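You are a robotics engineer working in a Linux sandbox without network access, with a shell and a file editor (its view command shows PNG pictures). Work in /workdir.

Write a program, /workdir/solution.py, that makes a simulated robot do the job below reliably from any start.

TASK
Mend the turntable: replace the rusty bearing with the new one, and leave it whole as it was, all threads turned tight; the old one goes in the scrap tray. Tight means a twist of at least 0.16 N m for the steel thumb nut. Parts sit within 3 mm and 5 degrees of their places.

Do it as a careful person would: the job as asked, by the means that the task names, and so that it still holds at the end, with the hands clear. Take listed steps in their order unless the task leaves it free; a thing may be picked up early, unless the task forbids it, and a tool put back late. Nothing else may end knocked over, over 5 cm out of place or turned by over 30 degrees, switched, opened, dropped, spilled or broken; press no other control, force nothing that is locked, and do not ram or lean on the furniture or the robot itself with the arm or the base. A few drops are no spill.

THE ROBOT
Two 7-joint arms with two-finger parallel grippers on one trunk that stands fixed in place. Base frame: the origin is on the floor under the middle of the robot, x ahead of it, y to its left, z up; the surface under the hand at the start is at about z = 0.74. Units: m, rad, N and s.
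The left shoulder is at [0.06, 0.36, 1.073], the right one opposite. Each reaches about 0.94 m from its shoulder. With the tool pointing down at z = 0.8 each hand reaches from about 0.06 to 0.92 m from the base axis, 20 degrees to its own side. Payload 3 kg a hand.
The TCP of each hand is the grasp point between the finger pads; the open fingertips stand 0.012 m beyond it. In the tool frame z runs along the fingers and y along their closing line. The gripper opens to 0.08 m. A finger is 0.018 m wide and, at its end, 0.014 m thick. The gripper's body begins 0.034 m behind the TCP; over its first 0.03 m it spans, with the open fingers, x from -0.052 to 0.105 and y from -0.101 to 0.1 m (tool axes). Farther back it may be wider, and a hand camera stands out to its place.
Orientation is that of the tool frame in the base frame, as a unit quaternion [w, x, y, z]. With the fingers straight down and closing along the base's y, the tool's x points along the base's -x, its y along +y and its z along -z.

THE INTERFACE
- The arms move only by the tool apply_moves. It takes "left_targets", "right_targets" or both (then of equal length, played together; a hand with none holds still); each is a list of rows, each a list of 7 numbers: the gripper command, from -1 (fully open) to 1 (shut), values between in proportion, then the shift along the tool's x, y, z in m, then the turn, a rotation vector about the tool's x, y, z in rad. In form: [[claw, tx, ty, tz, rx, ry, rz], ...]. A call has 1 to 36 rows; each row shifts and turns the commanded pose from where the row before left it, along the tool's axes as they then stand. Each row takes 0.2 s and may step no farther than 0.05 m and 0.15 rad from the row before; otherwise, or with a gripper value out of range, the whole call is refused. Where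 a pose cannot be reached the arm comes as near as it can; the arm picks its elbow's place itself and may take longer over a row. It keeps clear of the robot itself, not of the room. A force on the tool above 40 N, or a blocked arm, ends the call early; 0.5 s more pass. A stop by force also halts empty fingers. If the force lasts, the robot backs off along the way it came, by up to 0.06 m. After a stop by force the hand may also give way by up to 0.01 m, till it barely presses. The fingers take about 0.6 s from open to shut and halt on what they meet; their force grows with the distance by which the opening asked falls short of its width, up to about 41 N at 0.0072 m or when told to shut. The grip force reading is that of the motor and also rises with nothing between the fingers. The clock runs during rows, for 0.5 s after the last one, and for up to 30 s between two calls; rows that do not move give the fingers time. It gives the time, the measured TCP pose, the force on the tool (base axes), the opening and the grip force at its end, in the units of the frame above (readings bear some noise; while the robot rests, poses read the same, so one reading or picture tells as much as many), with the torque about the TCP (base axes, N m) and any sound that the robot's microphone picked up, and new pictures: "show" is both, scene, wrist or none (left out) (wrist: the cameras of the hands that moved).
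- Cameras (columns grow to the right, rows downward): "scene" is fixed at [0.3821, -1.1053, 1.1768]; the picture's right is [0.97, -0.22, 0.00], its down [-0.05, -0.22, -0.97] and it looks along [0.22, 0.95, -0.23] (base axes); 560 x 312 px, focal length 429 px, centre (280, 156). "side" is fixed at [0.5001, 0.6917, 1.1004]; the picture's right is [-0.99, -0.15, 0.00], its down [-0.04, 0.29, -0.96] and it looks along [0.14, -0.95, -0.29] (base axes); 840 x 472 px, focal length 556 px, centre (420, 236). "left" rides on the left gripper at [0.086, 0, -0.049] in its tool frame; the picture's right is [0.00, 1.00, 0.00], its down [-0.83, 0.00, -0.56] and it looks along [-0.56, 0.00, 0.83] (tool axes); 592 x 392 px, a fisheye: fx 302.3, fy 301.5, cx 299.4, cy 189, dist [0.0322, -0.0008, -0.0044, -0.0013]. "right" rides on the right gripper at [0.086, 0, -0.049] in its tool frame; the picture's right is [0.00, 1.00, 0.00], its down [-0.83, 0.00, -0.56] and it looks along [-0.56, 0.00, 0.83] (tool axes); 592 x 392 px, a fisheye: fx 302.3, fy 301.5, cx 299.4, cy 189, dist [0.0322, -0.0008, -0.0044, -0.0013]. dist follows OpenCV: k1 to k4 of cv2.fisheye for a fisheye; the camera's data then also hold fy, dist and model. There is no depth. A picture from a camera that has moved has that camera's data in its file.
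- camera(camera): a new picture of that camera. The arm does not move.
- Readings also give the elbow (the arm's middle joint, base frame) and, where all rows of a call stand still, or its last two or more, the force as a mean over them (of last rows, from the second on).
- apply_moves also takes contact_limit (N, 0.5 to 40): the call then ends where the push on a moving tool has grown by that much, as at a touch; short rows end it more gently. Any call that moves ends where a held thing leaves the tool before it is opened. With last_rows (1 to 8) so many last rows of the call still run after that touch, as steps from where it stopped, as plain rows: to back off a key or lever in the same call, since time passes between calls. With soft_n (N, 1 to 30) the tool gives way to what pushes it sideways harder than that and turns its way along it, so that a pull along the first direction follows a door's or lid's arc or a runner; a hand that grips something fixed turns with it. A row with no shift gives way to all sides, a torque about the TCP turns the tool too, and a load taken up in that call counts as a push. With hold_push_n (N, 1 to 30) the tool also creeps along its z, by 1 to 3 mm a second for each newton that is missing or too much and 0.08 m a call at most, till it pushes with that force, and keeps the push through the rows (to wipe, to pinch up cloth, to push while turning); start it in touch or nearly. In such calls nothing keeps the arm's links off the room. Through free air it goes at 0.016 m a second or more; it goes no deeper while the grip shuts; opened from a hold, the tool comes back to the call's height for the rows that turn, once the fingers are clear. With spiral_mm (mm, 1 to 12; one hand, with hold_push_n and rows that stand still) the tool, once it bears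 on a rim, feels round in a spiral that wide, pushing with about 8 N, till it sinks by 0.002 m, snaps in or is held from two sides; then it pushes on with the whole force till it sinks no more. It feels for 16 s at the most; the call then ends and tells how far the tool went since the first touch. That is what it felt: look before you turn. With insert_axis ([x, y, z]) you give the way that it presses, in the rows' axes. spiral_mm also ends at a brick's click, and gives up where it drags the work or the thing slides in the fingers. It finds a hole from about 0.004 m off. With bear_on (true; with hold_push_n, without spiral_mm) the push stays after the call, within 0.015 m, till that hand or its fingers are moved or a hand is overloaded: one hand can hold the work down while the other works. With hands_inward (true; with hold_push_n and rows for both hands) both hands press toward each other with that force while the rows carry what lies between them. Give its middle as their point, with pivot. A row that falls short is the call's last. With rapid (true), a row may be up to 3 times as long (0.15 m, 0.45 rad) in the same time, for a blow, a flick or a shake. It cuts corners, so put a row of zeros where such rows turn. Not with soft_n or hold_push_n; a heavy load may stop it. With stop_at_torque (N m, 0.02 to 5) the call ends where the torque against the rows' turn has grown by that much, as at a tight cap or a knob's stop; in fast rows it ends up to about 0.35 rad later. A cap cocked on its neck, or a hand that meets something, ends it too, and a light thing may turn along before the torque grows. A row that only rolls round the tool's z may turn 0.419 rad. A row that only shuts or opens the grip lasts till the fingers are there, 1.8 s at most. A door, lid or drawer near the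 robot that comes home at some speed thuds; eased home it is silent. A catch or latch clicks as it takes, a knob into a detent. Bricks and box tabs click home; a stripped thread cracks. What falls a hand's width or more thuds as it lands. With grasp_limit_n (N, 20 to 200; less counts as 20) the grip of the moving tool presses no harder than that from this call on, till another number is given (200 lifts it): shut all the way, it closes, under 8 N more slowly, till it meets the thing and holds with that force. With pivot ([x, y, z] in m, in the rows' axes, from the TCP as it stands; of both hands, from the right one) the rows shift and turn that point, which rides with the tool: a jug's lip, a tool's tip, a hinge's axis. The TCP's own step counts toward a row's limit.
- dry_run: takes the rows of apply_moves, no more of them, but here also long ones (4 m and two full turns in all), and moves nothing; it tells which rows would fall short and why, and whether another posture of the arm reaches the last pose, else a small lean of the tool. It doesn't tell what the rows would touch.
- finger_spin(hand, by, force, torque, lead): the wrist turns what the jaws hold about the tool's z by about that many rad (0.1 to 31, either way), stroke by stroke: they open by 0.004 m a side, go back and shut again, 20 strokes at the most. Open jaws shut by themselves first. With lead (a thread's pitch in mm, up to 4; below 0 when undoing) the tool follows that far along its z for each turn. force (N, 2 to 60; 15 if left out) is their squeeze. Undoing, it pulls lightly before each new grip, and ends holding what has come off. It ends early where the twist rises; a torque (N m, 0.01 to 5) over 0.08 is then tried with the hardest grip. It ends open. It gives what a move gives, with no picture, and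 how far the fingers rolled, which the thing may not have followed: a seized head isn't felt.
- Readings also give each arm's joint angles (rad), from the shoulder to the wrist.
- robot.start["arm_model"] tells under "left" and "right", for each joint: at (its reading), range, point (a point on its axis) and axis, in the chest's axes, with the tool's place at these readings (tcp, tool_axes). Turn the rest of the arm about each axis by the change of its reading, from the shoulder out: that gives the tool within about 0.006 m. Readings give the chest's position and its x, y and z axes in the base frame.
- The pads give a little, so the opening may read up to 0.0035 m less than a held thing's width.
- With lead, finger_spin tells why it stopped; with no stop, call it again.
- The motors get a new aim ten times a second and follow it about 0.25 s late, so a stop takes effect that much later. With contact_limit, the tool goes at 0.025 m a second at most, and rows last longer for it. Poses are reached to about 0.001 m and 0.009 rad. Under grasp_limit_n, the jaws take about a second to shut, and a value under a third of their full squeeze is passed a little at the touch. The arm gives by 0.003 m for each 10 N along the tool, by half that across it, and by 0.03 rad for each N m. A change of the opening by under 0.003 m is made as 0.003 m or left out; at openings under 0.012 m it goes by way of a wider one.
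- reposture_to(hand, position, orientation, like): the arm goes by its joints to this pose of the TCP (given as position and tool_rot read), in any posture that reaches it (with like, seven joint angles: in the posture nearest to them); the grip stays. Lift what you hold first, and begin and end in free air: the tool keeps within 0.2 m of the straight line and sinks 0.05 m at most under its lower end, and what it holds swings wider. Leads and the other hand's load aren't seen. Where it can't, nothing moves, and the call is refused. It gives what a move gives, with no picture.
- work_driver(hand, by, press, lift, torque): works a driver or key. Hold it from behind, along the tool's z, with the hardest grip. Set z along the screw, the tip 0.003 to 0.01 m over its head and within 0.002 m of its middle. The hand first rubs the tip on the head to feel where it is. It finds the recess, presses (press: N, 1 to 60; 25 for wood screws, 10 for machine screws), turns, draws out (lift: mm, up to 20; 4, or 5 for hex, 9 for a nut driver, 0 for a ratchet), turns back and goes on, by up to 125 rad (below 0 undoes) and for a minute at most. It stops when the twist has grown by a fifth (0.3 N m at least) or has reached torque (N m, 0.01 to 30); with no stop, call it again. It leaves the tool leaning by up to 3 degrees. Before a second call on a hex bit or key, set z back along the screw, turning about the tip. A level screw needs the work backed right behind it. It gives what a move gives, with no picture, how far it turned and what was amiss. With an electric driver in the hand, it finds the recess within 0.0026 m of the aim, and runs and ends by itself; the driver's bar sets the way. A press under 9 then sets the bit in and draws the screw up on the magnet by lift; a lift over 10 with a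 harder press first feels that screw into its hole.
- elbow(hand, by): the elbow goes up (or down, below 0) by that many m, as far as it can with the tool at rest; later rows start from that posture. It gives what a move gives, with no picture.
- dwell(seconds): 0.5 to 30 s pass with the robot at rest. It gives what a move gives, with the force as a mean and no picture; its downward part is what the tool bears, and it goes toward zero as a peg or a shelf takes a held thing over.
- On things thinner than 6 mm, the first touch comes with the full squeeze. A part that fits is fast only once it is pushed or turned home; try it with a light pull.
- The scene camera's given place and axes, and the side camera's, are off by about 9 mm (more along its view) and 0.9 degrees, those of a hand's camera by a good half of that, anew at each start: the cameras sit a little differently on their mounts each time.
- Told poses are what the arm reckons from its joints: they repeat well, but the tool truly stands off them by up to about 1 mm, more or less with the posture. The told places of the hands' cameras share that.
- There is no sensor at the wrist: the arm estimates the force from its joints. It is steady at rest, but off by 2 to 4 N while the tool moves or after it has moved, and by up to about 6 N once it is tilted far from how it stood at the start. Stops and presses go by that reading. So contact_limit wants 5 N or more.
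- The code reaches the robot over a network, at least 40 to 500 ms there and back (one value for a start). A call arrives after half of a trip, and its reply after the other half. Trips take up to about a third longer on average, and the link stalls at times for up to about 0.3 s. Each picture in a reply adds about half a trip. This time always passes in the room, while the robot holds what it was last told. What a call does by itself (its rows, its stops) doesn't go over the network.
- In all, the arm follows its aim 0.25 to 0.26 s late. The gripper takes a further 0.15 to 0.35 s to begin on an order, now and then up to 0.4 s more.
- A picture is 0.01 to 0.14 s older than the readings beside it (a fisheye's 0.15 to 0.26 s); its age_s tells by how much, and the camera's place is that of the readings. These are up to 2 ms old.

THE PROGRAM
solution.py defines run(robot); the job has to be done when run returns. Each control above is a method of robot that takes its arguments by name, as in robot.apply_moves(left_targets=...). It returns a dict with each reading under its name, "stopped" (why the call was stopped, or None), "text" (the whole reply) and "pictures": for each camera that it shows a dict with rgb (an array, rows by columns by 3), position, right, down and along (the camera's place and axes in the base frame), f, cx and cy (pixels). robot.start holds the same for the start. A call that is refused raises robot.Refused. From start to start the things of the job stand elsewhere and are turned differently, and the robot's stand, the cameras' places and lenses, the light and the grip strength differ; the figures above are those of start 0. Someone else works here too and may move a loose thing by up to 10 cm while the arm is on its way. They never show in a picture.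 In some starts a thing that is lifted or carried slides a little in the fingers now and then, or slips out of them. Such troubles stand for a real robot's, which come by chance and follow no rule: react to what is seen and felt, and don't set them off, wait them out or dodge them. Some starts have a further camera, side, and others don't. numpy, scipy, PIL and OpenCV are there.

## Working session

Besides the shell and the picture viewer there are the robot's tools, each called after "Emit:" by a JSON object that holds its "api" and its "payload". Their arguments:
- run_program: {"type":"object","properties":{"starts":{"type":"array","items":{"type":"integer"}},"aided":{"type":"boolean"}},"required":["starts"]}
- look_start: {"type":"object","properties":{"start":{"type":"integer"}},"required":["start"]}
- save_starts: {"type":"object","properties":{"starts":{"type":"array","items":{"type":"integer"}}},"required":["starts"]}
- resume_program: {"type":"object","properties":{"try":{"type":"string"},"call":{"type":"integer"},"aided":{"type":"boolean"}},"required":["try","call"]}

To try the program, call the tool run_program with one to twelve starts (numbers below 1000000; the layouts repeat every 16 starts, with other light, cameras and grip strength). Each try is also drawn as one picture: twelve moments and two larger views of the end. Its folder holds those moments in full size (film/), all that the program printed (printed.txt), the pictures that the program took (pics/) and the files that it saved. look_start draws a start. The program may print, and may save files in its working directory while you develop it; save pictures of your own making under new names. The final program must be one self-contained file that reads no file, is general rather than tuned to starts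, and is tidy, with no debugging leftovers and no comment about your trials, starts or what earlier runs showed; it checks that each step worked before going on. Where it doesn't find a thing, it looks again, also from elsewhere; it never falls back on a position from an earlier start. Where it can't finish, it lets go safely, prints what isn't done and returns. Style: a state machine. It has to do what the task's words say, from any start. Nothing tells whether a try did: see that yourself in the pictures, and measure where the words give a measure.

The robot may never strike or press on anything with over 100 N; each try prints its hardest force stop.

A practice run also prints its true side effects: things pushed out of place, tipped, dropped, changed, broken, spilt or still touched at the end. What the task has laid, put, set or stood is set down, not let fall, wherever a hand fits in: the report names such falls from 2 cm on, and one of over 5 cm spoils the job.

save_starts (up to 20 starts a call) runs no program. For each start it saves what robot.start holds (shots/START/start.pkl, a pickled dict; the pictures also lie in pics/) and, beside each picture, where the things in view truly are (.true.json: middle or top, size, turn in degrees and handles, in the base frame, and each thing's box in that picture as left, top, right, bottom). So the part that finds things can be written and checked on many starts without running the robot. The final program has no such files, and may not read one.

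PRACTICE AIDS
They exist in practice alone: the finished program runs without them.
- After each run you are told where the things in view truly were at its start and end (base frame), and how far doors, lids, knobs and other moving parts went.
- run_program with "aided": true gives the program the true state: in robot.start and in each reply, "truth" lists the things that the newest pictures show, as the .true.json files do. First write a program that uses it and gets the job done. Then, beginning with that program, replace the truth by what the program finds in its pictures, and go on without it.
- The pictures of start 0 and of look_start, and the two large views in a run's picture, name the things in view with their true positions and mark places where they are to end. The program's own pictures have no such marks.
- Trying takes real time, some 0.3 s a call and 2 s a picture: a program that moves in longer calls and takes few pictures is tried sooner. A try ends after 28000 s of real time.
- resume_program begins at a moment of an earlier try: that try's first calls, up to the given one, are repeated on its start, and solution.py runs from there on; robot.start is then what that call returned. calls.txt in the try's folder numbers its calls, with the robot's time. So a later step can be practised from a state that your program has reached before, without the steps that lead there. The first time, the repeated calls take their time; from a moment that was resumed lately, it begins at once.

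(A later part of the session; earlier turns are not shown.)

```bash
cd /workdir; ls; ls runs; wc -l src/*; cat src/p1_head.py src/p2_view.py
```

```text
build.sh
dev
pics
runs
shots
solution.py
src
start0
summ.py
v
002_start0
003_start0
004_start0
005_start0
006_start0
007_start0
008_start0
009_start0
010_start0
011_start0
012_start11
012_start14
012_start3
014_start0
014_start11
014_start14
014_start9
   59 src/p1_head.py
  220 src/p2_view.py
   94 src/p3_parts.py
  223 src/p4_hand.py
  455 src/p5_job.py
 1051 total
"""Mend the turntable: strip the spindle, scrap the rusty bearing, fit the new one and rebuild the stack.

Parts are handled with the tool leaning by 45 degrees, camera uppermost: the spindle then passes
between palm and camera, and the camera looks straight down on whatever is between the fingers.
Only the nut is turned with the tool upright.
"""
from collections import Counter, namedtuple

import cv2
import numpy as np
from scipy.optimize import least_squares
from scipy.spatial.transform import Rotation

UP = np.array([0.0, 0.0, 1.0])

# Sizes and heights of the things of the job, in m.
TABLE = 0.740
BASE_SIZE = np.array([0.120, 0.090])
BASE_TOP = TABLE + 0.030
SPINDLE_TOP = TABLE + 0.123
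TRAY_WIDTH = 0.095
TRAY_FLOOR = TABLE + 0.004
TRAY_RIM = TABLE + 0.016
THREAD_PITCH = 0.00125
THREAD_TURNS = 6

Part = namedtuple("Part", "name diameter height bore seat colour")
RUSTY = Part("rusty bearing", 0.032, 0.012, 0.011, TABLE + 0.032, "brown")
NEW = Part("new bearing", 0.032, 0.012, 0.011, TABLE + 0.032, "blue")
DISC = Part("black index disc", 0.048, 0.014, 0.011, TABLE + 0.044, "black")
SLEEVE = Part("brass sleeve", 0.022, 0.018, 0.011, TABLE + 0.058, "brass")
PLATTER = Part("white platter", 0.058, 0.012, 0.011, TABLE + 0.076, "white")
COLLAR = Part("blue collar", 0.028, 0.011, 0.011, TABLE + 0.088, "blue")
NUT = Part("steel thumb nut", 0.029, 0.014, 0.009, TABLE + 0.100, "steel")
CAP = Part("red dust cap", 0.016, 0.016, 0.0, TABLE + 0.115, "red")
UPPER_PARTS = [DISC, SLEEVE, PLATTER, COLLAR, NUT, CAP]


def heading(angle):
    """Level unit vectors at the given angles."""
    return np.stack([np.cos(angle), np.sin(angle), np.zeros_like(angle, dtype=float)], axis=-1)


def at_height(point, z):
    return np.array([point[0], point[1], z])


def gap(a, b):
    """Distance between two points as seen from above."""
    return float(np.hypot(a[0] - b[0], a[1] - b[1]))


def ramp(value, low, high):
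    """0 at low, 1 at high, linear in between."""
    return np.clip((value - low) / (high - low), 0.0, 1.0)


def box_corners(xs, ys, zs):
    return np.array([[x, y, z] for x in xs for y in ys for z in zs])


# ---------------------------------------------------------------------------------------------- pictures

class View:
    """A picture of a hand's fisheye camera, with the geometry that maps the room into it."""

    def __init__(self, picture, tcp, tool_axes, opening, mount):
        self.told_origin = np.array(picture["position"])
        self.told_axes = np.array([picture["right"], picture["down"], picture["along"]]).T
        self.focal = np.array([picture["f"], picture["fy"]])
        self.middle = np.array([picture["cx"], picture["cy"]])
        self.distortion = np.r_[np.array(picture["dist"])[::-1], 1.0]
        self.remount(mount)
        rgb = picture["rgb"].astype(np.float32)
        dimmest = rgb.min(axis=2)
        white = np.median(rgb[dimmest >= np.percentile(dimmest, 65)], axis=0)
        self.rgb = cv2.GaussianBlur(rgb / np.maximum(white, 1), (0, 0), 0.7)
        self.visible = np.zeros(dimmest.shape, np.float32)
        self.visible[3:-3, 3:-3] = 1
        for side in (-1, 1):
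            pad = box_corners((-0.010, 0.010), side * (opening / 2 + np.array([0.001, 0.016])), (-0.012, 0.013))
            shank = box_corners((-0.012, 0.012), side * (opening / 2 + np.array([0.006, 0.034])), (-0.036, -0.008))
            for corners in (pad, shank):
                self.cover(self.visible, tcp + corners @ tool_axes.T)

    def remount(self, mount):
        """Correct the told place of the camera by a shift and a turn in its own axes."""
        self.origin = self.told_origin + self.told_axes @ mount[:3]
        self.axes = self.told_axes @ Rotation.from_rotvec(mount[3:]).as_matrix()

    def project(self, points):
        local = (points - self.origin) @ self.axes
        across = np.maximum(np.hypot(local[..., 0], local[..., 1]), 1e-9)
        angle = np.minimum(np.arctan2(across, local[..., 2]), 1.5)
        scale = angle * np.polyval(self.distortion, angle ** 2) / across
        return self.middle + self.focal * local[..., :2] * scale[..., None]

    def cover(self, mask, points):
        """Clear the part of a mask that a convex body with these corners hides."""
        hull = cv2.convexHull(np.round(self.project(points)).astype(np.int32))
        cv2.fillConvexPoly(mask, hull, 0)
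        cv2.polylines(mask, [hull], True, 0, 5)

    @staticmethod
    def sample(image, pixels):
        """Values of an image at an array of pixel positions; 0 outside of it."""
        flat = pixels.reshape(-1, 2).astype(np.float32)
        grid = np.resize(flat, (len(flat) // 1024 + 1, 1024, 2))
        values = cv2.remap(image, grid, None, cv2.INTER_LINEAR).reshape(-1, *image.shape[2:])
        return values[:len(flat)].reshape(pixels.shape[:-1] + image.shape[2:])

    def read(self, image, points):
        return self.sample(image, self.project(points))

    def likeness(self, colour):
        """How well each pixel fits a named colour, from 0 to 1."""
        light = self.rgb.max(axis=2)
        red, green, blue = np.moveaxis(self.rgb, 2, 0) / (light + 0.05)
        grey = ramp(np.ptp(self.rgb, axis=2) / (light + 0.05), 0.22, 0.13)
        tests = {
            "red": lambda: ramp(red - np.maximum(green, blue), 0.38, 0.50),
            "green": lambda: ramp(green - np.maximum(red, blue), 0.12, 0.25),
            "blue": lambda: ramp(blue - np.maximum(red, green), 0.15, 0.28),
            "brown": lambda: ramp(red - green, 0.05, 0.14) * ramp(red - green, 0.52, 0.42) * ramp(green - blue, -0.03, 0.02),
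            "brass": lambda: ramp(green - blue, 0.25, 0.38) * ramp(red - green, 0.02, 0.10),
            "tan": lambda: ramp(green - blue, 0.08, 0.14) * ramp(red - green, 0.22, 0.16) * ramp(red - green, 0.0, 0.04),
            "slate": lambda: ramp(light, 0.82, 0.70) * ramp(blue - red, 0.42, 0.32) * ramp(np.maximum(red, green) - blue, 0.12, 0.05),
            "black": lambda: grey * ramp(light, 0.55, 0.42),
            "steel": lambda: grey * ramp(light, 0.28, 0.40),
            "white": lambda: grey * ramp(light, 0.55, 0.70),
        }
        return (tests[colour]() * self.visible).astype(np.float32)

    def edges(self, points, along, outward, reach, visible, rising=False):
        """Look for the edge nearest to each point of an outline, up to reach pixels to either side.

        Returns the edges' pixels, their normals in the picture and their weights.
        With rising, only edges that get brighter outward count.
        """
        pixels = self.project(points)
        normals = (self.project(points + 1e-4 * along) - pixels)[:, ::-1] * [1, -1]
        normals /= np.linalg.norm(normals, axis=1)[:, None] + 1e-12
        normals[np.sum(normals * (self.project(points + 1e-4 * outward) - pixels), axis=1) < 0] *= -1
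        steps = np.arange(-reach - 1, reach + 1.01, 0.5)
        lines = pixels[:, None] + steps[:, None] * normals[:, None]
        profile = self.sample(self.rgb, lines)
        slope = profile[:, 2:] - profile[:, :-2]
        strength = np.maximum(slope.mean(axis=2), 0) if rising else np.sqrt((slope ** 2).mean(axis=2))
        best = 1 + np.argmax((strength * (1 - 0.5 * (steps[1:-1] / (reach + 1)) ** 2))[:, 1:-1], axis=1)
        before, peak, after = (strength[np.arange(len(best)), best + k] for k in (-1, 0, 1))
        offset = steps[best + 1] + np.clip(0.25 * (after - before) / (2 * peak - before - after + 1e-6), -0.5, 0.5)
        weights = ramp(peak, 0.01, 0.05) * (peak >= np.maximum(before, after)) * (self.sample(visible, lines).min(axis=1) > 0.9)
        return pixels + offset[:, None] * normals, normals, weights


def level_grid(centre, half, step, z):
    """A square grid of points on a level plane, indexed by x, then y."""
    span = np.arange(-round(half / step), round(half / step) + 1) * step
    x, y = np.meshgrid(centre[0] + span, centre[1] + span, indexing="ij")
    return np.stack([x, y, np.full_like(x, z)], axis=-1)


def misfit(view, points, edges):
    """Weighted distances, in pixels, from outline points to the edges that were found for them."""
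    pixels, normals, weights = edges
    return weights * np.sum((view.project(points) - pixels) * normals, axis=1)


def best_rectangle(fits, grid, size, margin, corner_marks=None, marks_at=None):
    """Pose (x, y, yaw) and score of the rectangle that best holds a patch in a map of fitting colour."""
    step = grid[1, 0, 0] - grid[0, 0, 0]
    offsets = level_grid((0, 0), np.hypot(*size) / 2 + 2 * margin, step, 0)
    best = (None, -np.inf)
    for yaw in np.arange(0, np.pi, np.pi / 36):
        local = np.abs(offsets @ heading(np.array([yaw, yaw + np.pi / 2])).T)
        beyond = (local - size / 2).max(axis=2)
        inside, around = beyond < 0, (beyond > margin / 2) & (beyond < 1.5 * margin)
        score = cv2.filter2D(fits, -1, (inside / inside.sum() - around / around.sum()).astype(np.float32))
        if corner_marks is not None:
            near = np.linalg.norm(local - marks_at, axis=2) < 1.5 * step
            score += cv2.filter2D(corner_marks, -1, (near / near.sum()).astype(np.float32))
        index = np.unravel_index(score.argmax(), score.shape)
        if score[index] > best[1]:
            best = (np.r_[grid[index][:2], yaw], float(score[index]))
    return best


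# ---------------------------------------------------------------------------------------------- the base

SCREWS = box_corners((-0.049, 0.049), (-0.0338, 0.0338), (BASE_TOP + 0.001,))


def placed(points, pose):
    """Points given in the base's own axes, with the base at the pose (x, y, yaw)."""
    return Rotation.from_rotvec(UP * pose[2]).apply(points) + at_height(pose, 0)


def spot_base(view, centre, half):
    """Rough pose and score of the base: a dark rectangle with a bright screw in each corner."""
    grid = level_grid(centre, half, 0.002, BASE_TOP)
    slate = view.read(view.likeness("slate"), grid)
    light = view.read(view.rgb.mean(axis=2), grid)
    ring = (np.abs(np.linalg.norm(level_grid((0, 0), 0.008, 0.002, 0), axis=2) - 0.006) < 0.001).astype(np.uint8)
    surround = cv2.dilate(light, ring)
    dots = ramp(light / (surround + 0.02), 1.03, 1.25) * (surround < 0.75)
    return best_rectangle(slate, grid, BASE_SIZE, 0.012, cv2.dilate(dots, np.ones((5, 5))), SCREWS[-1, :2])


def find_screw(view, point, visible):
    """Middle of the bright screw head near a point, or None where it is hidden."""
    offsets = level_grid((0, 0), 0.007, 0.00035, 0)
    radius = np.linalg.norm(offsets, axis=2)
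    ring, disc = (radius > 0.005) & (radius < 0.0065), radius < 0.0046
    for _ in range(5):
        light = view.read(view.rgb, point + offsets).mean(axis=2)
        ground = np.median(light[ring]) + 0.02
        head = ramp(light / ground, 1.1, 1.5) * disc
        if head.sum() < 20:
            return None
        point = point + np.tensordot(head, offsets, 2) / head.sum()
    bare = ground < 0.7 and np.percentile(light[ring], 95) < 1.35 * ground
    return point if bare and view.read(visible, point + offsets[disc]).min() > 0.9 else None


class BaseSighting:
    """The screws and the upper edges of the base, as measured in one view around a supposed pose."""

    def __init__(self, view, pose, hiding=()):
        self.view = view
        visible = view.visible.copy()
        for body in hiding:
            view.cover(visible, body)
        seen = [find_screw(view, screw, visible) for screw in placed(SCREWS, pose)]
        self.screws = SCREWS[[point is not None for point in seen]]
        self.screw_pixels = view.project(np.array([point for point in seen if point is not None]).reshape(-1, 3))
        outward = heading(np.repeat(np.arange(4) * np.pi / 2, 16))
        along = np.cross(UP, outward) * np.tile(np.linspace(-0.42, 0.42, 16), 4)[:, None]
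        self.rim = (outward / 2 + along) * np.r_[BASE_SIZE + 0.0002, 0] + UP * BASE_TOP
        rim, outward = placed(self.rim, pose), placed(outward, (0, 0, pose[2]))
        pixels, normals, weights = view.edges(rim, np.cross(UP, outward), outward, 3, visible, rising=True)
        self.edges = pixels, normals, weights * (np.sum((rim - view.origin) * outward, axis=1) > 0.002)

    def errors(self, pose, edge_weight):
        """Misfits in pixels, were the base at this pose."""
        return np.r_[(self.view.project(placed(self.screws, pose)) - self.screw_pixels).ravel(),
                     edge_weight * misfit(self.view, placed(self.rim, pose), self.edges)]

    def support(self, pose):
        """Number of screws, plus that of whole sides' worth of edge points, that agree with this pose."""
        errors = np.abs(self.errors(pose, 1.0))
        screws, edges = errors[:2 * len(self.screws)].reshape(-1, 2), errors[2 * len(self.screws):]
        return float(np.sum(screws.max(axis=1) < 2.5) + np.sum((edges < 1.5) & (self.edges[2] > 0.9)) / 16)


def fit_base(view, pose, hiding=()):
    """Refine the base's pose in a view; returns it with its support."""
    for edge_weight in (0.05, 0.4, 0.4):
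        start, sighting = pose, BaseSighting(view, pose, hiding)
        pose = least_squares(lambda new: np.r_[sighting.errors(new, edge_weight), (new - start) * [50, 50, 5]],
                             start, loss="soft_l1", f_scale=0.3, x_scale=[1e-3, 1e-3, 1e-2]).x
    return pose, sighting.support(pose)


def fit_mount(views, poses):
    """The camera's true mounting and the base's pose that best explain several views of the base."""
    spread = np.array([0.005] * 3 + [0.010] * 3)

    def errors(unknowns):
        for view in views:
            view.remount(unknowns[:6])
        return np.concatenate([0.3 * unknowns[:6] / spread] + [each.errors(unknowns[6:], edge_weight) for each in sightings])

    unknowns = np.r_[np.zeros(6), poses[0]]
    for edge_weight in (0.05, 0.4):
        sightings = [BaseSighting(view, pose) for view, pose in zip(views, poses)]
        unknowns = least_squares(errors, unknowns, loss="soft_l1", f_scale=0.3, x_scale=np.r_[spread, 1e-3, 1e-3, 1e-2]).x
        poses = [unknowns[6:]] * len(views)
        errors(unknowns)
    return unknowns[:6], unknowns[6:], min(each.support(unknowns[6:]) for each in sightings)
```

```bash
cd /workdir; cat src/p3_parts.py src/p4_hand.py
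```

```text
# ---------------------------------------------------------------------------------------------- parts and trays

Pose = namedtuple("Pose", "centre axis")


def circle(axis, count):
    """Unit vectors all round an axis."""
    first = np.cross(axis, UP if abs(axis[2]) < 0.9 else heading(0.0))
    first /= np.linalg.norm(first)
    angles = np.arange(count)[:, None] * 2 * np.pi / count
    return np.cos(angles) * first + np.sin(angles) * np.cross(axis, first)


def cylinder(centre, diameter, height, axis=UP):
    """Points on both rims of a cylinder."""
    rim = centre + circle(axis, 24) * diameter / 2
    return np.vstack([rim - axis * height / 2, rim + axis * height / 2])


def part_outline(part, pose, eye):
    """Points, tangents and outward directions of a part's silhouette, and then of its bore's near rim."""
    sight = eye - pose.centre
    axis = pose.axis if sight @ pose.axis > 0 else -pose.axis
    out = circle(axis, 48)
    ends = np.where(out @ sight > part.diameter / 2, -0.5, 0.5)[:, None] * part.height * axis
    points = pose.centre + out * part.diameter / 2 + ends
    if part.bore:
        points = np.vstack([points, pose.centre + out[::2] * part.bore / 2 + axis * part.height / 2])
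        out = np.vstack([out, out[::2]])
    return points, np.cross(axis, out), out


def fit_part(view, part, pose, rise=0.0, hiding=()):
    """Refine a part's place on its outline; rise is how far its height may be off.

    Returns the pose and a score from 0 to 1 for how well outline and colour agree with the picture.
    """
    visible = view.visible.copy()
    for body in hiding:
        view.cover(visible, body)
    spread, start = np.array([0.01, 0.01, rise + 1e-6]), pose.centre
    for reach in (4, 2, 2):
        points, along, outward = part_outline(part, pose, view.origin)
        edges = view.edges(points, along, outward, reach, visible)
        result = least_squares(lambda shift: np.r_[misfit(view, points + shift, edges), (pose.centre + shift - start) / spread],
                               np.zeros(3), loss="cauchy", f_scale=reach / 3, x_scale=np.minimum(spread, 1e-3))
        pose = Pose(pose.centre + result.x, pose.axis)
    agrees = edges[2] * (np.abs(result.fun[:-3]) < 1.3 * edges[2])
    seen = view.read(visible, points) > 0.9
    shares = [agrees[:48].sum() / max(seen[:48].sum(), 16)]
    if part.bore and not hiding:
        shares.append(agrees[48:].sum() / max(seen[48:].sum(), 12))
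    face = pose.centre + pose.axis * part.height / 2 + circle(pose.axis, 24) * (part.diameter + part.bore) / 4
    colour = view.read(view.likeness(part.colour), face).sum() / max(view.read(view.visible, face).sum(), 8)
    return pose, float(np.mean(shares) * ramp(colour, 0.1, 0.6))


def spot_part(view, part, centre, half, floor):
    """The likeliest places of a part that lies flat at this height, by its rims and its colour."""
    pixel = np.linalg.norm(view.origin - at_height(centre, floor)) / view.focal[0]
    step = max(pixel, 0.0005)
    grid = level_grid(centre, half + part.diameter / 2, step, floor + part.height)
    image, visible = view.read(view.rgb, grid), cv2.erode(view.read(view.visible, grid), np.ones((3, 3)))
    dx, dy = np.gradient(image, axis=(0, 1))
    power = (dx ** 2 + dy ** 2).mean(axis=2) + (0.012 * step / pixel) ** 2
    straight, slanted = (dx ** 2 - dy ** 2).mean(axis=2) * visible / power, (2 * dx * dy).mean(axis=2) * visible / power
    offsets = level_grid((0, 0), part.diameter / 2 + 2 * step, step, 0)
    radius, twice = np.linalg.norm(offsets, axis=2), 2 * np.arctan2(offsets[..., 1], offsets[..., 0])

    def mean(field, kernel, factor=1.0):
        return cv2.filter2D(field.astype(np.float32), -1, (factor * kernel / kernel.sum()).astype(np.float32))

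    rims = [np.exp(-((radius - size / 2) / step) ** 2) for size in (part.diameter, part.bore) if size]
    score = np.mean([mean(straight, rim, np.cos(twice)) + mean(slanted, rim, np.sin(twice)) for rim in rims], axis=0)
    face = (radius > part.bore / 2 + 0.001) & (radius < part.diameter / 2 - 0.001)
    score *= ramp(mean(view.read(view.likeness(part.colour), grid), face), 0.05, 0.4)
    score *= np.abs(grid[..., :2] - centre[:2]).max(axis=2) <= half
    peaks = (score >= cv2.dilate(score, np.ones((7, 7)))) & (score > 0.15)
    return grid[peaks][np.argsort(-score[peaks])[:4]] - UP * part.height / 2


def find_part(view, part, centre, half, floor, rise=0.0, hiding=()):
    """All that looks like this part lying flat near a place, as (pose, score), the best first."""
    fits = [fit_part(view, part, Pose(place, UP), rise, hiding) for place in spot_part(view, part, centre, half, floor)]
    return sorted(fits, key=lambda fit: -fit[1])


def find_tray(view, colour, centre, half):
    """Pose (x, y, yaw) of the tray of this colour, or None."""
    grid = level_grid(centre, half + TRAY_WIDTH, 0.002, TRAY_RIM - 0.002)
    pose, score = best_rectangle(view.read(view.likeness(colour), grid), grid, np.full(2, TRAY_WIDTH), 0.006)
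    return pose if score > 0.55 else None


# ---------------------------------------------------------------------------------------------- the hands

LEAN = np.radians(45)
GRIP_HEIGHT = 0.018                 # of the leaning TCP over a part's foot: the fingers' corners just clear the ground
HOVER = SPINDLE_TOP + 0.029         # TCP height at which a held part passes over the spindle
LOOKOUT = TABLE + 0.340
FULL_GRIP = 200
# Headings of the leaning tool against the line from the shoulder, best first. The mirrored ones lie most of a turn away.
WORK_ANGLES = np.array([1.05, 0.8, 1.3, 0.55, 1.55, 1.8])
ALL_ANGLES = np.r_[WORK_ANGLES, 2 * np.pi - WORK_ANGLES]


class Setback(Exception):
    """A step has not worked."""


class Slipped(Exception):
    """The held part has left the fingers."""


def tool_axes(yaw, lean):
    """The tool leaning toward the heading yaw, camera uppermost, with its closing line level."""
    return Rotation.from_euler("ZY", [yaw, -lean]).as_matrix() @ np.diag([1.0, -1.0, -1.0])


class Hand:
    """One arm. Rows continue from the commanded pose, so that is tracked and checked against the readings."""

    def __init__(self, robot, name):
        self.robot, self.name = robot, name
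        self.side = 1 if name == "left" else -1
        self.shoulder = np.array(robot.start["chest position"]) + [0.06, 0.36 * self.side, 0.0]
        self.reply = robot.start
        self.mount, self.calibrated = np.zeros(6), False
        self.claw = -1.0
        self.resync()

    def reading(self, name):
        return np.array(self.reply[f"{self.name}_{name}"])

    def measured_axes(self):
        return Rotation.from_quat(np.roll(self.reading("tool_rot"), -1)).as_matrix()

    def resync(self):
        """Take the measured pose as the commanded one; the last joint tells which full turn the yaw is in."""
        self.point, self.axes = self.reading("position"), self.measured_axes()
        rough = self.yaw_at(self.point, self.reading("joint angles")[6] + np.pi)
        self.yaw = rough + (np.arctan2(self.axes[0, 1], -self.axes[1, 1]) - rough + np.pi) % (2 * np.pi) - np.pi
        self.lean = np.arctan2(self.axes[:, 2] @ heading(self.yaw), -self.axes[2, 2])

    def yaw_at(self, point, angle):
        return np.arctan2(point[1] - self.shoulder[1], point[0] - self.shoulder[0]) + self.side * angle

    def angle(self):
        return self.side * (self.yaw - self.yaw_at(self.point, 0.0))

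    def slack(self, point, axes):
        """How much reach the arm has to spare in a pose."""
        wrist = point - 0.21 * axes[:, 2] - self.shoulder
        along = wrist @ axes[:, 2]
        return 0.719 - np.hypot(along, np.linalg.norm(wrist - along * axes[:, 2]) - 0.088)

    def drawn_in(self, point, axes, spare=0.004):
        """The point, moved toward the shoulder as far as the arm needs."""
        while self.slack(point, axes) < spare and gap(point, self.shoulder) > 0.3:
            point = point - 0.002 * heading(self.yaw_at(point, 0.0))
        return point

    def work_yaws(self, point, spare=0.015, angles=WORK_ANGLES):
        """The headings, best first, with which the leaning tool can come down on a point."""
        yaws = [self.yaw_at(point, angle) for angle in angles]
        return [yaw for yaw in yaws if min(self.slack(at_height(point, z), tool_axes(yaw, LEAN)) for z in (point[2], HOVER)) > spare]

    def send(self, rows, **options):
        """Play rows; returns whether they all ran."""
        self.reply = self.robot.apply_moves(**{f"{self.name}_targets": rows}, **options)
        stopped = self.reply["stopped"] or ""
        turned = Rotation.from_matrix(self.axes.T @ self.measured_axes()).magnitude()
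        astray = np.linalg.norm(self.reading("position") - self.point) > 0.005 or turned > 0.04
        if "row's line" in stopped:
            return False
        if stopped or astray or "out of reach" in self.reply["text"]:
            self.resync()
        if "left the tool" in stopped:
            raise Slipped()
        if stopped or astray:
            raise Setback(f"the {self.name} hand did not get where it was sent ({stopped[:80] or 'out of reach'})")
        return True

    def move(self, point, yaw=None, lean=None, step=0.03, rest=0, **options):
        """Go to a pose, then stand still for so many rows; returns False where a touch ended the move."""
        start, old = self.point, np.array([self.yaw, self.lean])
        new = np.array([self.yaw if yaw is None else yaw, self.lean if lean is None else lean])
        distance, turn = np.linalg.norm(point - start), np.linalg.norm(new - old)
        rolling = old[1] == new[1] == 0 and distance < 0.002
        count = int(np.ceil(max(1, distance / step, turn / (0.41 if rolling else 0.135))))
        shares = list(np.arange(1, count + 1) / count) + [1.0] * rest
        for first in range(0, len(shares), 36):
            rows = []
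            for share in shares[first:first + 36]:
                self.yaw, self.lean = new if share == 1 else old + share * (new - old)
                place, axes = start + share * (point - start), tool_axes(self.yaw, self.lean)
                if share < 1 and place[2] > HOVER - 0.001 and not rolling:
                    place = self.drawn_in(place, axes, min(0.004, self.slack(point, tool_axes(*new))))
                turning = Rotation.from_matrix(self.axes.T @ axes).as_rotvec()
                rows.append([self.claw, *map(float, (place - self.point) @ self.axes), *map(float, turning)])
                self.point, self.axes = place, axes
            if not self.send(rows, **options):
                line = (point - start) / max(distance, 1e-9)
                self.point = start + line * np.clip((self.reading("position") - start) @ line, 0, distance)
                return False
        return True

    def lift_to(self, z, **options):
        return self.move(at_height(self.point, z), **options)

    def feel_to(self, z, limit):
        """Go slowly up or down to a height; returns False where a touch of limit newtons came first."""
        return self.lift_to(z, step=0.005, contact_limit=limit)

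    def travel(self, point, yaw, lean=LEAN, rest=1):
        """Rise over all that stands on the table and go to a pose up there, or as near to it as the arm reaches."""
        if self.point[2] < HOVER - 0.001:
            self.lift_to(HOVER)
        angle = self.side * (yaw - self.yaw_at(point, 0.0))
        if (self.lean > 0 or lean > 0) and (angle > np.pi) != (self.angle() > np.pi):
            gate = self.drawn_in(at_height(self.point, max(self.point[2], HOVER + 0.03)), tool_axes(0.0, 0.0), 0.02)
            for each in (self.angle(), angle):
                self.move(gate, self.yaw_at(gate, np.clip(each, 1.3, 2 * np.pi - 1.3)), 0.0)
        self.move(self.drawn_in(point, tool_axes(yaw, lean), 0.001), yaw, lean, rest=rest)

    def set_opening(self, width):
        """Set the opening that the next rows ask for."""
        self.claw = float(np.clip(1 - width / 0.04, -1, 1))

    def grip(self, width, **options):
        self.set_opening(width)
        self.send([[self.claw, 0, 0, 0, 0, 0, 0]], **options)

    def holds(self, width):
        return abs(self.reading("opening") - width + 0.001) < 0.003 and self.reading("grasp_force") > 8

    def wiggle_in(self, push):
        """Push straight down while feeling for the hole in a spiral."""
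        self.reply = self.robot.apply_moves(**{f"{self.name}_targets": [[self.claw, 0, 0, 0, 0, 0, 0]] * 4},
                                            hold_push_n=push, spiral_mm=4, insert_axis=list(map(float, -UP @ self.axes)))
        self.point = self.reading("position")
        if "left the tool" in (self.reply["stopped"] or ""):
            raise Slipped()

    def look(self):
        picture = self.robot.camera(camera=self.name)["pictures"][self.name]
        return View(picture, self.reading("position"), self.measured_axes(), self.reading("opening"), self.mount)

    def look_down_on(self, point, z):
        """A view of a place, with the camera above it and the TCP at the height z."""
        yaw = (self.work_yaws(at_height(point, z)) or [self.yaw_at(point, min(WORK_ANGLES))])[0]
        self.travel(at_height(point, z) - 0.035 * heading(yaw), yaw, rest=2)
        return self.look()

    def withdraw(self):
        """Go up and out to this hand's own side."""
        point = np.array([0.40, 0.52 * self.side, TABLE + 0.38])
        if gap(point, self.point) > 0.01:
            self.travel(point, self.yaw_at(point, np.clip(self.angle(), 1.05, 2 * np.pi - 1.3)), self.lean, rest=0)


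# ---------------------------------------------------------------------------------------------- room to work

Block = namedtuple("Block", "pose size radius top hollow")
CLUTTER_TOP = TABLE + 0.08


def hand_points(opening):
    """Points all over the gripper, its camera and the wrist, in the tool's axes."""
    groups = [box_corners((-0.009, 0, 0.009), side * (opening / 2 + np.linspace(0, thick, 3)), (z,))
              for side in (-1, 1) for z, thick in ((0.013, 0.013), (0.0, 0.015), (-0.012, 0.022), (-0.024, 0.030))]
    groups += [box_corners((-x, x), np.linspace(-0.1, 0.1, 17), (z,)) for x, z in ((0.018, -0.034), (0.028, -0.055), (0.032, -0.085))]
    groups.append(box_corners((-0.040, -0.052), (-0.018, 0, 0.018), np.linspace(-0.088, -0.048, 5)))
    groups.append(box_corners((0.06, 0.085, 0.105), (-0.02, 0, 0.02), (-0.065, -0.04)))
    groups += [circle(UP, 12) * 0.055 + UP * z for z in (-0.12, -0.16, -0.20)]
    return np.vstack(groups)


def block_distance(block, points):
    """Distance of points from a block's side as seen from above; below 0 within it."""
    local = np.abs((points - at_height(block.pose, 0)) @ heading(block.pose[2] + np.array([0, np.pi / 2])).T) - block.size / 2
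    return np.linalg.norm(np.maximum(local, 0), axis=-1) + np.minimum(local.max(axis=-1), 0) - block.radius


class Floor:
    """A map of where the table is bare, and of where it is covered by the mat."""

    STEP = 0.004

    def __init__(self, views, base, known):
        self.grid = level_grid(base, 0.44, self.STEP, TABLE)
        white = np.any([block_distance(block, self.grid) < 0.012 for block in known], axis=0)
        tan = np.zeros_like(white)
        for view in views:
            steep = np.linalg.norm((self.grid - view.origin)[..., :2], axis=2) < 1.3 * (view.origin[2] - TABLE)
            white |= steep & (view.read(view.likeness("white"), self.grid) > 0.5)
            tan |= steep & (view.read(view.likeness("tan"), self.grid) > 0.5)
        labels = cv2.connectedComponents(cv2.morphologyEx(white.astype(np.uint8), cv2.MORPH_OPEN, np.ones((3, 3))))[1]
        mat = labels == labels[len(labels) // 2, len(labels) // 2]
        bare = (mat | tan).astype(np.uint8)
        bare = cv2.morphologyEx(bare, cv2.MORPH_CLOSE, np.ones((3, 3)))
        bare[:np.argmax(mat.sum(axis=1) > 25)] = 1
        self.on_mat, self.off_clutter = (cv2.distanceTransform(np.pad(mask.astype(np.uint8), 1), cv2.DIST_L2, 5)[1:-1, 1:-1] * self.STEP
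                                         for mask in (mat, bare))

    def at(self, layer, points):
        return View.sample(layer, (points[..., 1::-1] - self.grid[0, 0, 1::-1]) / self.STEP)

    def clearance(self, points, blocks):
        """The least distance of points from the known things, and from all else that stands on the table."""
        least = np.maximum(self.at(self.off_clutter, points) - self.STEP, points[:, 2] - CLUTTER_TOP).min()
        for block in blocks:
            aside = block_distance(block, points)
            least = min(least, np.maximum(np.abs(aside) - 0.002 if block.hollow else aside, points[:, 2] - block.top).min())
        return least
```

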